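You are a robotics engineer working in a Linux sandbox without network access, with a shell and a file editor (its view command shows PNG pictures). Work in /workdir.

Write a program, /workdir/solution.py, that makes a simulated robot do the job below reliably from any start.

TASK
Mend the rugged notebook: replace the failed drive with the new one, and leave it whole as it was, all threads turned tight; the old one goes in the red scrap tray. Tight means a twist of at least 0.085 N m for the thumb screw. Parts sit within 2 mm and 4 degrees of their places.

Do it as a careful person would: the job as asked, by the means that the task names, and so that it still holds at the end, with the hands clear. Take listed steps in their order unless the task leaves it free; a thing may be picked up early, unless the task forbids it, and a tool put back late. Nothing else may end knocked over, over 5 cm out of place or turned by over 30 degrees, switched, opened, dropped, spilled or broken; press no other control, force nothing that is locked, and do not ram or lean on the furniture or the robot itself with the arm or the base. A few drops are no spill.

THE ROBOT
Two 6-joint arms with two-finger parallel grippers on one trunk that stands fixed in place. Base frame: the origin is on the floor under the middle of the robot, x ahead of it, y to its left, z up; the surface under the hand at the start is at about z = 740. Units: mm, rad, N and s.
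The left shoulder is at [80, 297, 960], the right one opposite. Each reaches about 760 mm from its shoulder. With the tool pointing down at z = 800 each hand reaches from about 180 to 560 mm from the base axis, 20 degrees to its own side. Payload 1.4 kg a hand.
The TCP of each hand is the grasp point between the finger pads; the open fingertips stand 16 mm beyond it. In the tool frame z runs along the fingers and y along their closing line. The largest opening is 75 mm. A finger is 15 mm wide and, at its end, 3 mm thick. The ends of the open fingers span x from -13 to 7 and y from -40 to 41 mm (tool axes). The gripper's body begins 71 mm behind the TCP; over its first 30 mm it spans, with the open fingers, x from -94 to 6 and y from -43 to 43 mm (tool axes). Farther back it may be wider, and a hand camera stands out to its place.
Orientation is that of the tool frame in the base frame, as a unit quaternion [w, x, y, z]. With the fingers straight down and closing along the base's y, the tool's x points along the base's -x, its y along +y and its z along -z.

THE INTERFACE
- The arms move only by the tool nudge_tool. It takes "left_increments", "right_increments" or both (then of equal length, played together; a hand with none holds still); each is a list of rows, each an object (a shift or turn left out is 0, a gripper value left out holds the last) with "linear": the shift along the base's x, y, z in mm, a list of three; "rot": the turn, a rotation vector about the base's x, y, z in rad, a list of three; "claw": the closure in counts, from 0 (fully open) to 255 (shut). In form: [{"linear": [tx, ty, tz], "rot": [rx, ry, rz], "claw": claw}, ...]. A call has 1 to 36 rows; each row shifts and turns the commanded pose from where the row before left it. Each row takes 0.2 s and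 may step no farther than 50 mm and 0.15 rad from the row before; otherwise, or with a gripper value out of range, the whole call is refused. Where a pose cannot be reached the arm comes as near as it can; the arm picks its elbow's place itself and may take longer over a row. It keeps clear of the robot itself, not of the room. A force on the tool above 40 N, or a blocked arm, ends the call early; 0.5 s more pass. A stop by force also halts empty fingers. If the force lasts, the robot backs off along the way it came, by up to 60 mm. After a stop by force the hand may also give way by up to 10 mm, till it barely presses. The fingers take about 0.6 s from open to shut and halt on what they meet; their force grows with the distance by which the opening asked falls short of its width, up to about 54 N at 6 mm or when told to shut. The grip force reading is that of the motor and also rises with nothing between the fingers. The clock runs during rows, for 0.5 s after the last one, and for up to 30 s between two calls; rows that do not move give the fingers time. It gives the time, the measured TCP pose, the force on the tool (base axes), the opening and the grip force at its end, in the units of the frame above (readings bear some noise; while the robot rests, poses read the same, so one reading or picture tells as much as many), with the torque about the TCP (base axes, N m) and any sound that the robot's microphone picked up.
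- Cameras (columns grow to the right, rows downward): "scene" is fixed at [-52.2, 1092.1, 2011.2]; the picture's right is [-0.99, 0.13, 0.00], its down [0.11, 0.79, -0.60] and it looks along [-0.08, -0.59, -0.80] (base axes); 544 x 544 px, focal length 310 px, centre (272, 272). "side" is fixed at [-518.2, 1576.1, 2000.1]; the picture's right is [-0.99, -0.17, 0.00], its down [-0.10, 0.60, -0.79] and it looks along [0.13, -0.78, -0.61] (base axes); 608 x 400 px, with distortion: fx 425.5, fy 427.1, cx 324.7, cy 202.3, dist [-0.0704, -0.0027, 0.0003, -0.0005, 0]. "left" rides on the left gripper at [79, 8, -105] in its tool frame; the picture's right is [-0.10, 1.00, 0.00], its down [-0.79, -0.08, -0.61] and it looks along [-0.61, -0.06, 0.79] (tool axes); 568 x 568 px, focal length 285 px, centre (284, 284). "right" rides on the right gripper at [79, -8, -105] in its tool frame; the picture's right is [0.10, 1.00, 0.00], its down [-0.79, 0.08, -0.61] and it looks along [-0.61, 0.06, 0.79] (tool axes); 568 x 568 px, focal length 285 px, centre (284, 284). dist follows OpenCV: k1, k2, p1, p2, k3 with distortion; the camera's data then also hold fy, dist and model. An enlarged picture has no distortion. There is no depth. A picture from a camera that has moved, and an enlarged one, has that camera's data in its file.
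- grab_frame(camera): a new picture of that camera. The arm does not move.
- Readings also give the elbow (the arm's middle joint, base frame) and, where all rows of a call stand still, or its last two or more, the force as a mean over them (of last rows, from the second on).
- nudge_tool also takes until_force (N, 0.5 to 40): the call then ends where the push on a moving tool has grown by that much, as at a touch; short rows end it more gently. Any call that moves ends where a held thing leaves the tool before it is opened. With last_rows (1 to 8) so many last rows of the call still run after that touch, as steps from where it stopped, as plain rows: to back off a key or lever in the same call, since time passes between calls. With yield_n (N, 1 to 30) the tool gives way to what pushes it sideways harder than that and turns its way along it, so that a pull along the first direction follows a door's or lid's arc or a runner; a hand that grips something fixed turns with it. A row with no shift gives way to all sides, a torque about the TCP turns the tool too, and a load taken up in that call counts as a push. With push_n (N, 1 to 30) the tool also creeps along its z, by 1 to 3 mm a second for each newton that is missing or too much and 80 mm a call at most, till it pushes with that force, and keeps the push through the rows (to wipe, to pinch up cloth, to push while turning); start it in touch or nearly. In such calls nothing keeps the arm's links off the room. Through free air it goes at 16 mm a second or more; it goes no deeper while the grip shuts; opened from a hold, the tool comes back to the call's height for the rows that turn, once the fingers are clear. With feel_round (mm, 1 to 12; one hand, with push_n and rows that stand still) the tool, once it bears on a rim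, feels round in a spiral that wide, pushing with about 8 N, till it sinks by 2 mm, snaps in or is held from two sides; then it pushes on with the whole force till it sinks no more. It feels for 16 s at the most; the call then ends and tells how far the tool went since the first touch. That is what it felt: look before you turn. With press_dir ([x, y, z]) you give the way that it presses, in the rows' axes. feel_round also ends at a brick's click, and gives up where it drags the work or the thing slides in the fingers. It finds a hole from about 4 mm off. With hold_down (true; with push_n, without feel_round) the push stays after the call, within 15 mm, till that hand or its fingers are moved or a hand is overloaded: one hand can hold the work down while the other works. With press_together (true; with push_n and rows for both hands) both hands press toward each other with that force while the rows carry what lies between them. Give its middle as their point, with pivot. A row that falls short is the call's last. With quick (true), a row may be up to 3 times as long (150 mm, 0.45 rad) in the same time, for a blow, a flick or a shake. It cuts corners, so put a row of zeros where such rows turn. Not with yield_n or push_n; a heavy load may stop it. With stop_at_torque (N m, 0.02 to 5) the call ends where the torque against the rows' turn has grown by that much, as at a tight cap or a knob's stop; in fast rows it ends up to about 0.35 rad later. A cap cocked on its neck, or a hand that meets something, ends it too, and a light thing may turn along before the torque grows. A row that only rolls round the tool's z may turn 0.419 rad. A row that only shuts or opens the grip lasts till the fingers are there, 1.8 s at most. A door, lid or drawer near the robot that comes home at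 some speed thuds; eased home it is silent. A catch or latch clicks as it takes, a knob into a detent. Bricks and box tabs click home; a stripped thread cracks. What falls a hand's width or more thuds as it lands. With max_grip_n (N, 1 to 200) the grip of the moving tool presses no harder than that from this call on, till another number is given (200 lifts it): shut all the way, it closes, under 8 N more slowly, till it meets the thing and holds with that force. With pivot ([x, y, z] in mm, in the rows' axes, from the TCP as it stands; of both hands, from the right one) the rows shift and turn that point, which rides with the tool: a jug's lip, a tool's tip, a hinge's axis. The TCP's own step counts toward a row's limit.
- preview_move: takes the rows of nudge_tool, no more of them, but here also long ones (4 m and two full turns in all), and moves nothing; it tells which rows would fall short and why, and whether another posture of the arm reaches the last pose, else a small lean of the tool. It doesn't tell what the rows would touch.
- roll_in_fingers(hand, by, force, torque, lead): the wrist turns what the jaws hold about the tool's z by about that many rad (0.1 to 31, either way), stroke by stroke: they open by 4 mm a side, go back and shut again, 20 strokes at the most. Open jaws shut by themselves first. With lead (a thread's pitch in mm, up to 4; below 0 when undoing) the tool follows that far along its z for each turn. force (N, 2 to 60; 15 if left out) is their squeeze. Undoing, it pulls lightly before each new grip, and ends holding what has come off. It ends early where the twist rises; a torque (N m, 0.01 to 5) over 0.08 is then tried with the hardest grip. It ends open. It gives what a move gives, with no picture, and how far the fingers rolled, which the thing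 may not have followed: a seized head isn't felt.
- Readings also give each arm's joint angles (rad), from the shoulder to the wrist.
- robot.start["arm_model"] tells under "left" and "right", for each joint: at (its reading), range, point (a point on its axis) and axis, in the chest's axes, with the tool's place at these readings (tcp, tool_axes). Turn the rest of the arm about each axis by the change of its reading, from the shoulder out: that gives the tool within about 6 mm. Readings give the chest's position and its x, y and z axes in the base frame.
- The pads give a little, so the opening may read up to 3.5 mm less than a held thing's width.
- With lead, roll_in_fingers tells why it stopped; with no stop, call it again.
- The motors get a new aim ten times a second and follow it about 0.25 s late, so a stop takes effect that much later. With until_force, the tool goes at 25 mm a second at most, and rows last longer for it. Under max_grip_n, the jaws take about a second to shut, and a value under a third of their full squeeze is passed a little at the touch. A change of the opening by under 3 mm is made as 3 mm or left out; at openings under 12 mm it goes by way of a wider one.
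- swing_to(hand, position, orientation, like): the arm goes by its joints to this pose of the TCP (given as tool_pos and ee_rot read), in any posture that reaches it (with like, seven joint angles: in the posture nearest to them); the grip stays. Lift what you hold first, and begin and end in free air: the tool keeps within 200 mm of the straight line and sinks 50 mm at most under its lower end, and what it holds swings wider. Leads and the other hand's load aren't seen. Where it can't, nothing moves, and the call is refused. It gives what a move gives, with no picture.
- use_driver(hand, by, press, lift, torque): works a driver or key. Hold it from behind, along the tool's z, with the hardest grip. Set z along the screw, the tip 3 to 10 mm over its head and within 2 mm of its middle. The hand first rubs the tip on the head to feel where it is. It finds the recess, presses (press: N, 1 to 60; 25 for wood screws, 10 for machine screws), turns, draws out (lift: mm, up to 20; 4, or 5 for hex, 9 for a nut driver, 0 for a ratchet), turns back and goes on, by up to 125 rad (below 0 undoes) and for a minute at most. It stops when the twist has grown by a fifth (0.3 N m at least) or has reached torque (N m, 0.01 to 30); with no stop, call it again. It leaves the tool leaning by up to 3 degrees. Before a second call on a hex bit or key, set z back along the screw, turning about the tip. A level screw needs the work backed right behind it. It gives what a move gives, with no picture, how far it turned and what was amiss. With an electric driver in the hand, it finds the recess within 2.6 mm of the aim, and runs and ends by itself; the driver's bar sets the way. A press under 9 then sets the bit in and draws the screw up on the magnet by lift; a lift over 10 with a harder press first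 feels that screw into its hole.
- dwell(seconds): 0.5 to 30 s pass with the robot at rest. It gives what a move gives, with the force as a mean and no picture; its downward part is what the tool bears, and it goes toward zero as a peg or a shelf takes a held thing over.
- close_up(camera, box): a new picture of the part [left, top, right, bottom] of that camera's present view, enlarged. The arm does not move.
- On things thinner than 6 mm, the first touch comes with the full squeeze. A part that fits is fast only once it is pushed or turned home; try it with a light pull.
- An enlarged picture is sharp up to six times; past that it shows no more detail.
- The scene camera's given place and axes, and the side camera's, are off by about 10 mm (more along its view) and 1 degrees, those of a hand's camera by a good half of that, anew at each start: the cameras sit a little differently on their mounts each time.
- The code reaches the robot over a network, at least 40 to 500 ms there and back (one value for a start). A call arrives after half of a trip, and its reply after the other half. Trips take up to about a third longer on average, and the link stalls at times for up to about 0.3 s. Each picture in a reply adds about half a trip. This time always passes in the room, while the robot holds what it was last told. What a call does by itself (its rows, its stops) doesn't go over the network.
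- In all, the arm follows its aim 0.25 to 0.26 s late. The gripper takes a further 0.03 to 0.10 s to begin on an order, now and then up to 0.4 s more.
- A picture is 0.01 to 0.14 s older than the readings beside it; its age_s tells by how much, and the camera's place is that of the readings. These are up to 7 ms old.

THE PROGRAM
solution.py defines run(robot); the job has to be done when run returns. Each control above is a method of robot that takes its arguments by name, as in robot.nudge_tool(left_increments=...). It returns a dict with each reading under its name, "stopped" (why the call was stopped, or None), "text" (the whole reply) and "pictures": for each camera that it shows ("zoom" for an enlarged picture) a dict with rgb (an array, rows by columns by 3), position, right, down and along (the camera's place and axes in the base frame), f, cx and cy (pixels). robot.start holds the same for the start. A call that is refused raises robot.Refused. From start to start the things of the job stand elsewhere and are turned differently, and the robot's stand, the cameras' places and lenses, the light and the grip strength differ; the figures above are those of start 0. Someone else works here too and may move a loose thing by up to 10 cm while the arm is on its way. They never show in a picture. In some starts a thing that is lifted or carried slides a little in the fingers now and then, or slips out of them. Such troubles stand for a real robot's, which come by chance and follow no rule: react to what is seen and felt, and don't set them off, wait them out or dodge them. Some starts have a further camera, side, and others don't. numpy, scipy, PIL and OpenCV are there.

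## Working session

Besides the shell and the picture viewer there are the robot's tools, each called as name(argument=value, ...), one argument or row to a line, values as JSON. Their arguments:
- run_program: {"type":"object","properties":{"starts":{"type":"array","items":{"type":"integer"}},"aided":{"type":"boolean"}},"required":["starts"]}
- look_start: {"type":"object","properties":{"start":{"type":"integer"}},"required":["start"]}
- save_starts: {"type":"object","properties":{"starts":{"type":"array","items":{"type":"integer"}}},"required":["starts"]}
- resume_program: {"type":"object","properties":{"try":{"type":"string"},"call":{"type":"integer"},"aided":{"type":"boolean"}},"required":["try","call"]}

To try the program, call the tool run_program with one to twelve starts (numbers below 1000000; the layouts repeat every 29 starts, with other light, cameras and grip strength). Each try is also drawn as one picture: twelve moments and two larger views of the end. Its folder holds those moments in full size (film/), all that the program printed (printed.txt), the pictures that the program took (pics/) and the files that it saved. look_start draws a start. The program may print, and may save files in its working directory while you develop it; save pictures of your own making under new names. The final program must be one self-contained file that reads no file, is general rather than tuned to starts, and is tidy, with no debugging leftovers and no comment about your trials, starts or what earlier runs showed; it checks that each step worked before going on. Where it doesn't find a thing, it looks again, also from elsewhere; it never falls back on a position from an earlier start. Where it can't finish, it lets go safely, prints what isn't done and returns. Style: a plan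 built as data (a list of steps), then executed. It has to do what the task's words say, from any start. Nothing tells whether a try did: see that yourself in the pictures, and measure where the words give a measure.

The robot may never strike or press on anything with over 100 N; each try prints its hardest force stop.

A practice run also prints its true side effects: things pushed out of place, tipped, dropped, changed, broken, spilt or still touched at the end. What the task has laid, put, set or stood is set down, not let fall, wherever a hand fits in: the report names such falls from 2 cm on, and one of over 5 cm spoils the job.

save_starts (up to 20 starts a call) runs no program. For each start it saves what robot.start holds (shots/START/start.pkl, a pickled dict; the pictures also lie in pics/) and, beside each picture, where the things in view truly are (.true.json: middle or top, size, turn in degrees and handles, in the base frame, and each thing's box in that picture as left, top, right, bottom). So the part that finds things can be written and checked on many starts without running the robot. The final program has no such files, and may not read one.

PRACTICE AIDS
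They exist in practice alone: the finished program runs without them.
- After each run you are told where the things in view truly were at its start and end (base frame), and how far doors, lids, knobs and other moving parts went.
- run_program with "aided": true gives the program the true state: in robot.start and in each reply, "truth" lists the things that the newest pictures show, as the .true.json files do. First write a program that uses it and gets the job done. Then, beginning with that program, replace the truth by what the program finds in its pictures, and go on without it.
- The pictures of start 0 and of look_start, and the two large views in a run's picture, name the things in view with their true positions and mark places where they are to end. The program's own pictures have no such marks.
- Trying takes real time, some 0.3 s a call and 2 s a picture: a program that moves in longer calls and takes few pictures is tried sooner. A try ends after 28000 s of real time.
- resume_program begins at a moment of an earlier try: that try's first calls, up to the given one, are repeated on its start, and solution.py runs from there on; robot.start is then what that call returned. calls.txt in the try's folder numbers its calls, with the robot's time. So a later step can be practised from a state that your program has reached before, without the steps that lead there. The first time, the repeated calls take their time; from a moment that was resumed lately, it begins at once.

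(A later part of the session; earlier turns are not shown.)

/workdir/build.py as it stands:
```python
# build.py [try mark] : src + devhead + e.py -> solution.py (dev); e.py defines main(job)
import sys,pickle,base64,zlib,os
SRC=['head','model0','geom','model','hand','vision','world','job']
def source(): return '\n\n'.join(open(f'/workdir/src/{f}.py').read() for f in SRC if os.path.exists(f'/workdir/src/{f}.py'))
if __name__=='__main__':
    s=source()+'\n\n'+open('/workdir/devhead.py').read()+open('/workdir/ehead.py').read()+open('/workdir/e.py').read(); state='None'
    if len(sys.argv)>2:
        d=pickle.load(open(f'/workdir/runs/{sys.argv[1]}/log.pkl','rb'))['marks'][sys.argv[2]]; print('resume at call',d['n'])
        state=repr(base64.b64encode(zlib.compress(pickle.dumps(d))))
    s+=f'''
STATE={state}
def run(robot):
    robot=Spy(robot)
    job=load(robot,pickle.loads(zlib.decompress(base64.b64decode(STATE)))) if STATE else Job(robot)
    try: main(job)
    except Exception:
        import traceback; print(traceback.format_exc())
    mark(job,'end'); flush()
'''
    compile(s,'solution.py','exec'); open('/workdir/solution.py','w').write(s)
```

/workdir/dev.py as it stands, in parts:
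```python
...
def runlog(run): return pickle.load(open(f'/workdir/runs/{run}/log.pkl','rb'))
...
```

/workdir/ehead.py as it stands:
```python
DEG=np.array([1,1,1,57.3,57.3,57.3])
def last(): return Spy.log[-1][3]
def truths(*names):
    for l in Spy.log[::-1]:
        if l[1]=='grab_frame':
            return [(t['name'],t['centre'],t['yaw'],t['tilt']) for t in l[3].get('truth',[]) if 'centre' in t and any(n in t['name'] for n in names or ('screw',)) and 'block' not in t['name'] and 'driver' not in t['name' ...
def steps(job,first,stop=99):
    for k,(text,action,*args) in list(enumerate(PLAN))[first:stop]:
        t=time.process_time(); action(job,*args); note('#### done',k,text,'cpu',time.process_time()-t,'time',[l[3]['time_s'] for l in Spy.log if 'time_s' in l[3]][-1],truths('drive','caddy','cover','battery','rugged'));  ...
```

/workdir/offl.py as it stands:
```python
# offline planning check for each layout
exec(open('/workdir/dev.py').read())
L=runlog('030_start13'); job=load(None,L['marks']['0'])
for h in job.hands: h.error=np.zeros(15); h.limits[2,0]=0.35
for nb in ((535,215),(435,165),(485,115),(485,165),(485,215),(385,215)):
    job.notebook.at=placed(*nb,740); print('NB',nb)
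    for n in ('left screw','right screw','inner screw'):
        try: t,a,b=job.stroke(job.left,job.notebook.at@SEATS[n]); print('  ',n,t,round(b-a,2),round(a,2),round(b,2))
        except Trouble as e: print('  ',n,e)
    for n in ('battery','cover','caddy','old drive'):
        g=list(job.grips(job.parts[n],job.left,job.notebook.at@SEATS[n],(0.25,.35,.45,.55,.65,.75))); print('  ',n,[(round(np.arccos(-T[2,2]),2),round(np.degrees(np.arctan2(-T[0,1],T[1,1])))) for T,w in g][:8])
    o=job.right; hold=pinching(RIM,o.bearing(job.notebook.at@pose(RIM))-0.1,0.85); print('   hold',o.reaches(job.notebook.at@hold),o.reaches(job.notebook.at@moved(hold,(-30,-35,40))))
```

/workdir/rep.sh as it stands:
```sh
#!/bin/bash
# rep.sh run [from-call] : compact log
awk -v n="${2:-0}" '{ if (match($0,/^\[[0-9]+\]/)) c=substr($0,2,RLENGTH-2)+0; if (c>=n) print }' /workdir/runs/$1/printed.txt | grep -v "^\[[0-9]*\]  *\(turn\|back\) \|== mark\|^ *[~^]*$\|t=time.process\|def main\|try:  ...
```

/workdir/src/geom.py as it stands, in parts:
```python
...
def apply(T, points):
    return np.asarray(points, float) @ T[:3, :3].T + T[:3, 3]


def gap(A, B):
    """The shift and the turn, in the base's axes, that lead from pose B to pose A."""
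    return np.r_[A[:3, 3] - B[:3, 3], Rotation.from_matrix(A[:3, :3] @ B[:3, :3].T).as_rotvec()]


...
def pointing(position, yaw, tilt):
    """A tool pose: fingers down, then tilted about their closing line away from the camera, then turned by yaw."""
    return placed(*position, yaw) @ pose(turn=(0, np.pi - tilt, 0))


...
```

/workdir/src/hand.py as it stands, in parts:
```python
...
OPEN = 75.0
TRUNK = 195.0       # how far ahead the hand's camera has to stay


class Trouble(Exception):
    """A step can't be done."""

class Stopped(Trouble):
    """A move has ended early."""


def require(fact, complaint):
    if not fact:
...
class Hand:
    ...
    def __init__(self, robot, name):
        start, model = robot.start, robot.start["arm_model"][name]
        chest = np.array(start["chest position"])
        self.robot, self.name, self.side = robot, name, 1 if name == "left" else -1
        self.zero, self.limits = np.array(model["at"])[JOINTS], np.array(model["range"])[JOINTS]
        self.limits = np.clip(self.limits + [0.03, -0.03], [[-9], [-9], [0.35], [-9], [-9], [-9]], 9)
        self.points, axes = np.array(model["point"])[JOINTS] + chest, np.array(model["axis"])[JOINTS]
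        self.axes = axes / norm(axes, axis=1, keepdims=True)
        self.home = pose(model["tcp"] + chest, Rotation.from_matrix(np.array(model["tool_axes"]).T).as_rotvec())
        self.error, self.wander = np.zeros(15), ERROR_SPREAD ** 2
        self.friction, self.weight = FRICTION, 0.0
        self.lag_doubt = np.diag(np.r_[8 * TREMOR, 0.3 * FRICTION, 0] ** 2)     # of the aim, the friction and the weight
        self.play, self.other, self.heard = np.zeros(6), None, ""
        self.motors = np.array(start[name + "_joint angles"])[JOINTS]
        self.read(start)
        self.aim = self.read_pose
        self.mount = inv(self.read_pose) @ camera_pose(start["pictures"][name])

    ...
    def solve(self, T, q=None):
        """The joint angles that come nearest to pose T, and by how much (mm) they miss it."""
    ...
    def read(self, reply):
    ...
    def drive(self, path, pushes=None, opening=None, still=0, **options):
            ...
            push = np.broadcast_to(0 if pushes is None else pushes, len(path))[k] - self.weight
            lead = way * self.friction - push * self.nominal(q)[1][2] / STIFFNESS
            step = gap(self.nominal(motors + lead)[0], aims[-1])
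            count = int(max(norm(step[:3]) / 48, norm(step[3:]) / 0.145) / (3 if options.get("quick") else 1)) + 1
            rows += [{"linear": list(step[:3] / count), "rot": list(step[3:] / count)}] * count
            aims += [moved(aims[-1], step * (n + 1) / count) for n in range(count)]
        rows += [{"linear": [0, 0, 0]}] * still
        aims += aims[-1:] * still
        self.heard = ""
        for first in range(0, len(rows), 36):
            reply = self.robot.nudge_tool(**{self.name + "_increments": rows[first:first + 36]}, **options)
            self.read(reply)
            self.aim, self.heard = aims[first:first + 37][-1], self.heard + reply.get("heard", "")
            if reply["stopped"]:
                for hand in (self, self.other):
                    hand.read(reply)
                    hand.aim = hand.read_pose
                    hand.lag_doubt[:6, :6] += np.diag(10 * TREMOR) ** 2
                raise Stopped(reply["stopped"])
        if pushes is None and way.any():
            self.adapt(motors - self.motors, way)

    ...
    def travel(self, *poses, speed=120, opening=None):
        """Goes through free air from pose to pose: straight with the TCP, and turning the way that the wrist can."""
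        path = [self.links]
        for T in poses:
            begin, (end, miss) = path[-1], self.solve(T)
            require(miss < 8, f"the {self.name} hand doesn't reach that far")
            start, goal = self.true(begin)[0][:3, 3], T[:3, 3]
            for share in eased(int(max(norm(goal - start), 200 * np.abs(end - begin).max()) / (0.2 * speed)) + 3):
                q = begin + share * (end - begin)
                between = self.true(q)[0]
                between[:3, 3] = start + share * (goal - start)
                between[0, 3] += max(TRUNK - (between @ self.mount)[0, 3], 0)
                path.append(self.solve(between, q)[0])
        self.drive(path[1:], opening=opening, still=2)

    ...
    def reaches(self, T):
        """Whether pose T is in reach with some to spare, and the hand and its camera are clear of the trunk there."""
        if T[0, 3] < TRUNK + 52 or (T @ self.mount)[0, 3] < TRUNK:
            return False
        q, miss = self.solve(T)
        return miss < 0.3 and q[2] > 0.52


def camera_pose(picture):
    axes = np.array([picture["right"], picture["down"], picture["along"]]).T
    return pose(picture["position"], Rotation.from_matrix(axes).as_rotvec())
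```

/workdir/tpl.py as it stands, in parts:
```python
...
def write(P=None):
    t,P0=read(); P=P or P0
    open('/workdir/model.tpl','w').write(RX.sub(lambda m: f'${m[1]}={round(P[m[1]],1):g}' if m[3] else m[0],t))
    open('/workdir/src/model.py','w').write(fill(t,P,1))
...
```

```bash
cd /workdir; ./rep.sh 031_start1 225 | head -90; python - <<'EOF'
exec(open('dev.py').read())
for r,ns in (('031_start2',(152,154,155)),('031_start0',(39,40)),('031_start1',(299,301))):
    L=runlog(r)
    for l in L['log']:
        if l[0] in ns:
            print(r,l[0],l[1],{k:len(v) for k,v in l[2].items() if 'incr' in k}); print('\n'.join(x for x in l[3]['text'].split('\n') if not x.startswith(('right','chest')))[:900]); print()
            if l[0]==155: 
                for row in l[2]['left_increments']: print({k:np.round(v,2) for k,v in row.items()})
EOF
```

```text
[227] sites 37
[227] route 5.20 [-0.    4.99 27.82 -0.35 -0.35 -1.54] [596.51 485.72   0.  ] 1.58
[229] look nb:0.59 old drive:0.87
[231] look nb:0.53 old drive:0.98
[231]   align 0.75 [-0.16  0.32 -2.58 -0.23 -0.47  0.16]
[232]   at grip [-0.71 -0.05 -0.86  0.16  0.39  0.04] [1.01 0.49 2.67]
[233]   shut 4.20 [-0.18 -0.25 -1.08  0.12  0.28  0.03]
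[234] look nb:0.45 old drive:0.97
[236] look nb:0.81 cover:0.49
[238]   holding [-0.88 -4.61 -4.64 -0.7   0.47 -0.4 ] [ 0.13  0.38 18.11]
[239] EXTRA heard:pop
[239]   pulled [-3.37  1.34 59.03  0.29  0.71 -0.09] [ 0.38  0.03 -2.88] pop
[244] look cover:0.22 old drive:0.92
[244]   without old drive:0.92
[246] look cover:0.12 old drive:0.87
[246]   without old drive:0.87
[248]   put [ 0.88  0.63 -0.21  0.18 -0.    0.07] [-7.29 -2.11  1.12]
[252] look old drive:0.91
[252] #### done 7 take out the failed drive cpu 2.25 time 760.50 [(cover, [394, 400, 774], -1, 0), (drive, [290, -130, 750], -110, 0), (battery, [393, 411, 754], 0, 0), (failed drive, [603, 476, 750], 0, 0)]
[255] guess new drive 0.66 [ 290.95 -127.66] -0.31 nb:0.91 cover:1.00 old drive:0.40 new drive:0.89
[255] guess new drive 0.57 [ 538.55 -346.78] 1.47 nb:0.92 cover:1.00 old drive:0.17 new drive:0.27
[255] guess new drive 0.57 [ 553.89 -384.02] -1.47 nb:0.92 cover:1.00 old drive:0.19 new drive:0.36
[255] #### done 8 fetch the new drive cpu 1.68 time 769.20 [(cover, [394, 400, 774], -1, 0), (drive, [290, -130, 750], -110, 0), (battery, [393, 411, 754], 0, 0), (failed drive, [603, 476, 750], 0, 0), (notebook, [434, 165, 771], 
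[258] look new drive:0.85
[260] look new drive:0.95
[261]   align 0.52 [-0.01 -0.19 -1.9  -0.36  0.24 -0.02]
[262]   at grip [-0.18  0.21 -0.51  0.09  0.22 -0.02] [ 1.42 -3.84  5.11]
[263]   shut 4.20 [-0.26  0.47 -0.58  0.16  0.24 -0.12]
[264] look new drive:0.96
[265]   lifted [-1.44  2.75  7.11  0.79  0.41 -0.  ] [ 0.18 -0.81 -2.85]
[268] look nb:0.64 new drive:0.87
[270] look nb:0.56 new drive:0.74
[271]   align 0.46 [-0.15  0.15  0.4   0.07  0.38  0.28]
[273] look nb:0.62 new drive:0.97
[273]   offset [ 0.13 -0.53  1.77 -0.   -0.1  -0.04] [1.72 1.71 1.83 1.83]
[275] look nb:0.63 new drive:0.98
[275]   offset [ 0.25 -0.63  0.39  0.02 -0.11 -0.05] [0.31 0.35 0.44 0.48]
[276]   pressed 10 [-0.28 -0.41 -0.37  0.05 -0.05 -0.05] [-0.15 -0.3   9.54] 
[277]   pressed 16 [-0.94 -0.09 -1.39  0.31  0.5  -0.05] [-1.69 -0.05 12.28] 
[278]   pressed 22 [-1.82  0.16 -2.68  0.09  0.15 -0.05] [ 1.62 -1.02 17.9 ] 
[279] EXTRA heard:snap
[279]   pressed 28 [-2.91  0.65 -4.32  0.2   0.41 -0.05] [ 1.01 -1.22 21.34] snap
[281]   tried [ 0.39 -0.19  0.26  0.09  0.19  0.  ] [-0.85  0.82 -3.5 ]
[286] look nb:0.62 new drive:0.99
[286]   offset [ 0.1  -0.2   0.01  0.    0.01  0.07] [0.01 0.01 0.   0.  ]
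[286] #### done 9 fit the new drive cpu 2.04 time 828.90 [(cover, [394, 400, 774], -1, 0), (drive, [460, 105, 771], -90, 0), (battery, [393, 411, 754], 0, 0), (failed drive, [603, 476, 750], 0, 0), (notebook, [434, 165, 771], -90,
[289] guess tray 0.72 [ 551.36 -137.46] 2.83 nb:0.85 cover:0.98 old drive:0.84 new drive:0.97 tray:0.91
[289] guess tray 0.72 [ 551.36 -137.46] -0.31 nb:0.85 cover:0.98 old drive:0.84 new drive:0.97 tray:0.91
[289] guess tray 0.54 [ 551.36 -111.01] 1.26 nb:0.86 cover:0.98 old drive:0.84 new drive:0.97 tray:0.27
[291] sites 398
[291] route 5.20 [-0.    4.99 27.82 -0.35 -0.35 -1.54] [293.9  -46.24   0.  ] -0.48
[294] look old drive:0.95
[296] look old drive:0.96
[297]   align 0.99 [ 0.94  0.1  -1.03  0.27 -0.38 -0.11]
[298]   at grip [-0.74  0.11 -1.02 -0.14  0.24 -0.05] [3.46 2.11 3.98]
[299]   shut 4.20 [-0.74  0.16 -1.09 -0.12  0.23 -0.04]
[300] look cover:0.59 old drive:0.94
[301]   lifted [-4.4  -1.68  3.78 -0.47  1.24 -0.01] [ 1.21  0.39 -2.98]
Traceback (most recent call last):
  File "solution.py", line 1339, in run
  File "solution.py", line 1333, in main
  File "solution.py", line 1332, in steps
  File "solution.py", line 1252, in scrap
    self.carry(part, self.left, (site for site in sites if self.route(part, self.right, spots, site.base.at @ site.at, tilts=tilts)))
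  File "solution.py", line 1242, in carry
    self.lift(part)
  File "solution.py", line 1021, in lift
    require(hand.pose[2, 3] > start[2, 3] + 4, f"the {part.name} doesnt come up")
  File "solution.py", line 194, in require
    raise Trouble(complaint)
<run_path>.Trouble: the old drive doesnt come up
031_start2 152 nudge_tool {'left_increments': 11}
time_s: 446.5
left_tool_pos: [557.8, 16.1, 831.3]
left_ee_rot: [0.299, -0.305, 0.901, 0.071]
left_contact_force: [-4.5, 4.3, -0.3]
left_mean force: [-4.76, 3.99, -0.02]
left_torque: [-0.03, 0.0, -0.03]
left_opening: 49.8
left_grasp_force: 0.0
left_joint angles: [0.616, 1.264, 0.0, 0.456, 1.15, 2.142, 1.187]
left_elbow: [282.0, 143.2, 1039.9]
left joints allow a turn about the tool's z of: [0.0, -0.873]

031_start2 154 nudge_tool {'left_increments': 5}
time_s: 448.6
left_tool_pos: [559.6, 16.0, 837.3]
left_ee_rot: [0.3, -0.305, 0.901, 0.071]
left_contact_force: [-1.8, 1.6, 0.3]
left_mean force: [-3.23, 2.04, 0.4]
left_torque: [-0.02, -0.01, 0.01]
left_opening: 49.8
left_grasp_force: 0.1
left_joint angles: [0.614, 1.312, 0.0, 0.333, 1.222, 2.142, 1.185]
left_elbow: [285.0, 141.2, 1027.1]
left joints allow a turn about the tool's z of: [0.0, -0.873]

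031_start2 155 nudge_tool {'left_increments': 29}
time_s: 450.3
left_tool_pos: [558.7, 21.7, 836.2]
left_ee_rot: [0.293, -0.294, 0.906, 0.08]
left_contact_force: [0.7, 0.2, -2.0]
left_torque: [0.0, 0.03, 0.04]
left_opening: 74.7
left_grasp_force: 0.0
left_joint angles: [0.606, 1.361, 0.0, 0.234, 1.285, 2.138, 1.157]
left_elbow: [289.2, 140.8, 1015.0]
left hand out of reach, approached as far as the arm can: row 4 (row 4: the arm can't take that pose from this posture; short by 3.0 mm and 0.07 rad)
left joints allow a turn about the tool's z of: [0.0, 0.0]

{'claw': np.int64(0)}
{'claw': np.int64(0)}
{'linear': array([ 4.46,  2.39, 13.97]), 'rot': array([-0.01, -0.  , -0.02])}
{'linear': array([-3.45,  4.2 ,  0.3 ]), 'rot': array([ 0.02,  0.04, -0.06])}
{'linear': array([-3.05,  4.89,  1.07]), 'rot': array([ 0.02,  0.05, -0.1 ])}
{'linear': array([-1.96,  3.13,  0.71]), 'rot': array([ 0.01,  0.03, -0.06])}
{'linear': array([-1.96,  3.13,  0.71]), 'rot': array([ 0.01,  0.03, -0.06])}
{'linear': array([-2.26,  3.64,  0.88]), 'rot': array([ 0.01,  0.04, -0.08])}
{'linear': array([-2.26,  3.64,  0.88]), 'rot': array([ 0.01,  0.04, -0.08])}
{'linear': array([-2.37,  3.95,  1.07]), 'rot': array([ 0.01,  0.04, -0.09])}
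{'linear': array([-2.37,  3.95,  1.07]), 'rot': array([ 0.01,  0.04, -0.09])}
{'linear': array([-2.28,  4.1 ,  1.27]), 'rot': array([ 0.01,  0.03, -0.1 ])}
{'linear': array([-2.28,  4.1 ,  1.27]), 'rot': array([ 0.01,  0.03, -0.1 ])}
{'linear': array([-2.01,  4.1 ,  1.48]), 'rot': array([ 0.  ,  0.03, -0.1 ])}
{'linear': array([-2.01,  4.1 ,  1.48]), 'rot': array([ 0.  ,  0.03, -0.1 ])}
{'linear': array([-1.61,  4.  ,  1.67]), 'rot': array([-0.  ,  0.03, -0.1 ])}
{'linear': array([-1.61,  4.  ,  1.67]), 'rot': array([-0.  ,  0.03, -0.1 ])}
{'linear': array([-1.17,  3.83,  1.58]), 'rot': array([-0.01,  0.01, -0.1 ])}
{'linear': array([-1.17,  3.83,  1.58]), 'rot': array([-0.01,  0.01, -0.1 ])}
{'linear': array([-2.15,  4.23,  1.43]), 'rot': array([-0.01,  0.01, -0.09])}
{'linear': array([-2.15,  4.23,  1.43]), 'rot': array([-0.01,  0.01, -0.09])}
{'linear': array([-1.87,  3.84,  1.31]), 'rot': array([-0.02,  0.  , -0.08])}
{'linear': array([-1.87,  3.84,  1.31]), 'rot': array([-0.02,  0.  , -0.08])}
{'linear': array([-3.08,  6.57,  2.25]), 'rot': array([-0.03, -0.  , -0.14])}
{'linear': array([-2.32,  5.11,  1.75]), 'rot': array([-0.03, -0.01, -0.11])}
{'linear': array([-1.46,  3.31,  1.13]), 'rot': array([-0.02, -0.01, -0.07])}
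{'linear': array([-0.51,  1.18,  0.4 ]), 'rot': array([-0.01, -0.  , -0.02])}
{'linear': array([0, 0, 0])}
{'linear': array([0, 0, 0])}
031_start0 39 nudge_tool {'right_increments': 13}
time_s: 95.6
left_tool_pos: [464.5, 215.5, 802.6]
left_ee_rot: [0.097, 0.712, 0.689, -0.096]
left_contact_force: [-0.3, -0.6, 1.0]
left_mean force: [-0.28, 0.3, 0.16]
left_torque: [0.0, -0.01, 0.02]
left_opening: 51.5
left_grasp_force: 54.4
left_joint angles: [0.201, 0.674, 0.0, 1.623, 0.792, 1.302, -1.396]
left_elbow: [240.9, 263.0, 1166.2]

031_start0 40 nudge_tool {'left_increments': 16}
time_s: 100.6
left_tool_pos: [465.0, 214.6, 866.4]
left_ee_rot: [0.095, 0.713, 0.688, -0.097]
left_contact_force: [0.0, -0.5, -0.4]
left_mean force: [0.02, 0.14, -2.95]
left_torque: [0.0, -0.02, -0.03]
left_opening: 0.0
left_grasp_force: 41.2
left_joint angles: [0.202, 0.588, 0.0, 1.492, 1.012, 1.302, -1.398]
left_elbow: [223.0, 266.1, 1179.8]
left joints allow a turn about the tool's z of: [0.524, -3.491]
heard: pop
stopped in row 16 (left hand): the held thing left the tool; the commanded pose is now the measured one

031_start1 299 nudge_tool {'left_increments': 3}
time_s: 859.4
left_tool_pos: [598.2, 479.8, 769.1]
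left_ee_rot: [0.231, -0.004, 0.973, -0.002]
left_contact_force: [-2.9, -0.3, 1.6]
left_mean force: [-1.91, -0.87, 2.32]
left_torque: [-0.01, -0.05, 0.02]
left_opening: 4.2
left_grasp_force: 52.8
left_joint angles: [-0.344, 1.136, 0.0, 0.944, 0.62, 1.417, -0.302]
left_elbow: [303.9, 388.0, 1071.1]
left joints allow a turn about the tool's z of: [1.745, -2.443]

031_start1 301 nudge_tool {'left_increments': 7}
time_s: 861.8
left_tool_pos: [594.1, 477.4, 773.2]
left_ee_rot: [0.221, -0.004, 0.975, -0.006]
left_contact_force: [0.0, -1.1, -3.1]
left_mean force: [1.21, 0.39, -2.98]
left_torque: [-0.02, -0.05, 0.03]
left_opening: 4.2
left_grasp_force: 53.2
left_joint angles: [-0.344, 1.131, 0.0, 0.93, 0.661, 1.415, -0.302]
left_elbow: [304.0, 386.9, 1072.0]
left joints allow a turn about the tool's z of: [1.745, -2.443]
```

```bash
cd /workdir && cat > e.py <<'EOF'
import re
def main(job):
    H=job.right; H.travel(pointing((380,-200,900),0,.25)); first=True
    xs=np.arange(340,139,-10)
    for tilt in (.25,.0):
      for y in (40,-40,-90,-130,-180,-240,-300,-360):
        out=[]
        for yaw in (-1.2,-.6,0,.6,1.0,1.4,1.8,2.2,2.6):
            Ts=[H.aim,pointing((340,y,800),yaw,tilt)]+[pointing((x,y,768),yaw,tilt) for x in xs]
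            rows=[{'linear':list(gap(b,a)[:3]),'rot':list(gap(b,a)[3:])} for a,b in zip(Ts,Ts[1:])]
            r=job.robot._r.preview_move(right_increments=rows); t=r['text']
            if first: print(t); first=False
            m=re.findall(r'rows? (\d+)',t)
            out.append((xs[max(int(m[0])-2,0)] if m else 0, 'B' if 'body' in t else '-'))
        print(tilt,y,' '.join(f'{a:4d}{b}' for a,b in out))
EOF
python build.py
```

```text
(no output)
```

run_program(
  starts=[13],
)

```text
start 13: the program ran to its end; ended at 21 s after 145 calls; force stops 0; side effects: none; picture: runs/032_start13/film.png
truly, at the start (base frame, mm): service cover middle [411.0, 215.0, 789.0], turned -90.0 degrees; drive middle [237.0, -125.0, 750.0], turned 110.0 degrees; clip-in battery middle [323.0, 215.0, 782.0], turned -90.0 degrees; thumb screw middle [461.0, 303.0, 786.0], turned -90.0 degrees; thumb screw middle [461.0, 127.0, 786.0], turned -90.0 degrees; red scrap tray top [474.0, -65.0, 744.0], turned -86.0 degrees; rugged notebook middle [385.0, 215.0, 771.0], turned -90.0 degrees; screw block middle [360.0, -50.0, 748.0], turned -90.0 degrees; red scrap tray middle [474.0, -65.0, 752.0], turned -86.0 degrees; cooler clip middle [279.0, -315.0, 762.0], turned -90.0 degrees; steel thumb nut middle [231.0, -315.0, 757.0], turned 90.0 degrees; notebook leaflet middle [616.0, 317.0, 873.0], turned -90.0 degrees; cooler clip middle [279.0, -360.0, 762.0], turned -90.0 degrees; steel thumb nut middle [231.0, -361.0, 757.0], turned 90.0 degrees; parts block middle [255.0, -385.0, 746.0], turned -90.0 degrees; beeper middle [279.0, -405.0, 754.0], turned -90.0 degrees
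truly, at the end (base frame, mm): service cover middle [411.0, 215.0, 789.0], turned -90.0 degrees; drive middle [237.0, -125.0, 750.0], turned 110.0 degrees; clip-in battery middle [323.0, 215.0, 782.0], turned -90.0 degrees; thumb screw middle [461.0, 303.0, 786.0], turned -90.0 degrees; thumb screw middle [461.0, 127.0, 786.0], turned -90.0 degrees; red scrap tray top [474.0, -65.0, 744.0], turned -86.0 degrees; cooler clip middle [279.0, -315.0, 762.0], turned -90.0 degrees; screw block middle [360.0, -50.0, 748.0], turned -90.0 degrees; red scrap tray middle [474.0, -65.0, 752.0], turned -86.0 degrees; cooler clip middle [279.0, -360.0, 762.0], turned -90.0 degrees; mainboard middle [435.0, -395.0, 769.0], turned -90.0 degrees; steel thumb nut middle [231.0, -315.0, 757.0], turned 90.0 degrees; rugged notebook middle [385.0, 215.0, 771.0], turned -90.0 degrees; steel thumb nut middle [231.0, -361.0, 757.0], turned 90.0 degrees; beeper middle [279.0, -405.0, 754.0], turned -90.0 degrees; parts block middle [255.0, -385.0, 746.0], turned -90.0 degrees
right hand would fall short: row 1, 2, 3, 4, 5, 6, 7, 8, 9, 10, 11, 12, 13, 14, 15, 16, 17, 18, 19, 20, 21, 22 (row 1: joint 6 at its end (1 is at the shoulder); short by 6.0 mm and 0.035 rad; no clear posture reaches the last pose from here)
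0.25 40  340-  260B  280B  260B  220B  220B  230B  250B  250B
0.25 -40  280-  270B  280B  260B  220B  220B  230B  250B  250B
0.25 -90  240-  270B  280B  260B  220B  220B  230B  250B  250B
0.25 -130  220B  270B  280B  260B  220B  220B  230B  250B  250B
0.25 -180  220B  270B  280B  260B  220B  220B  230B  250B  340-
0.25 -240  220B  270B  280B  260B  220B  220B  230B  250B  340-
0.25 -300  220B  270B  280B  260B  220B  220B  230B  340-  340-
0.25 -360  220B  270B  280B  260B  220B  220B  280-  340-  340-
0.0 40  290-  200B  160B  200B  210B  220B  240B  260B  270B
0.0 -40  220-  200B  160B  200B  210B  220B  240B  260B  270B
0.0 -90  220B  200B  160B  200B  210B  220B  240B  260B  270B
0.0 -130  220B  200B  160B  200B  210B  220B  240B  260B  270B
0.0 -180  220B  200B  160B  200B  210B  220B  240B  260B  270B
0.0 -240  220B  200B  190B  200B  210B  220B  240B  260B  340-
0.0 -300  220B  200B  200B  200B  210B  220B  240B  260B  340-
0.0 -360  220B  200B  190B  200B  210B  220B  240B  340-  340-
[1] == mark end
```

```bash
cd /workdir && python - <<'EOF'
p='src/hand.py'; s=open(p).read()
s=s.replace('''TRUNK = 195.0       # how far ahead the hand's camera has to stay
''','''TRUNK = 186.0, 862.0        # the hand has to stay so far ahead, or else so high, to be clear of the robot's body
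HULL = np.array([*product((6, -94), (43, -43), (-71, -101)), *product((66, 92), (20, -20), (-92, -118))])
''')
s=s.replace('[[-9], [-9], [0.35], [-9], [-9], [-9]]','[[-9], [-9], [0.48], [-9], [-9], [-9]]')
s=s.replace('''                between[0, 3] += max(TRUNK - (between @ self.mount)[0, 3], 0)
''','''                between[0, 3] += max(intrusion(between), 0)
''')
s=s.replace('''        if T[0, 3] < TRUNK + 52 or (T @ self.mount)[0, 3] < TRUNK:
            return False
        q, miss = self.solve(T)
        return miss < 0.3 and q[2] > 0.52
''','''        if intrusion(T) > 0:
            return False
        q, miss = self.solve(T)
        return miss < 0.3 and q[2] > 0.58
''')
s=s.replace('''def camera_pose(''','''def intrusion(T):
    """By how many mm a hand at pose T is too near to the robot's body."""
    x, _, z = apply(T, HULL).T
    return (TRUNK[0] - x - np.clip(4 * (z - TRUNK[1]), 0, 70)).max()


def camera_pose(''')
s=s.replace('''        self.heard = ""
        for first''','''        for first''')
s=s.replace('''            if reply["stopped"]:
''','''            if reply["stopped"] or "hand out of reach" in reply["text"]:
''')
s=s.replace('raise Stopped(reply["stopped"])','raise Trouble(reply["stopped"] or f"the {self.name} hand has fallen short")')
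s=s.replace('''class Stopped(Trouble):
    """A move has ended early."""


''','')
open(p,'w').write(s)
EOF
python offl.py | sed 's/np.float64//g' | grep "NB\|screw\|hold"; sed -i 's/h.limits\[2,0\]=0.35/h.limits[2,0]=0.48/' offl.py
```

```text
NB (535, 215)
   left screw 0.65 2.4 -1.19 1.21
   right screw 0.65 2.0 -1.3 0.7
   inner screw 0.25 3.0 -1.65 1.35
   hold True True
NB (435, 165)
   left screw 0.25 3.0 -1.6 1.4
   right screw 0.25 3.0 -1.96 1.04
   inner screw 0.25 3.0 -1.81 1.19
   hold True True
NB (485, 115)
   left screw 0.25 3.0 -1.69 1.31
   right screw 0.72 2.2 -1.6 0.6
   inner screw 0.25 3.0 -1.87 1.13
   hold True True
NB (485, 165)
   left screw 0.25 3.0 -1.59 1.41
   right screw 0.65 2.4 -1.62 0.78
   inner screw 0.25 3.0 -1.77 1.23
   hold True True
NB (485, 215)
   left screw 0.25 3.0 -1.49 1.51
   right screw 0.45 2.6 -1.63 0.97
   inner screw 0.25 3.0 -1.67 1.33
   hold True True
NB (385, 215)
   left screw 0.25 3.0 -1.49 1.51
   right screw 0.25 3.0 -1.91 1.09
   inner screw 0.25 3.0 -1.72 1.28
   hold True False
```

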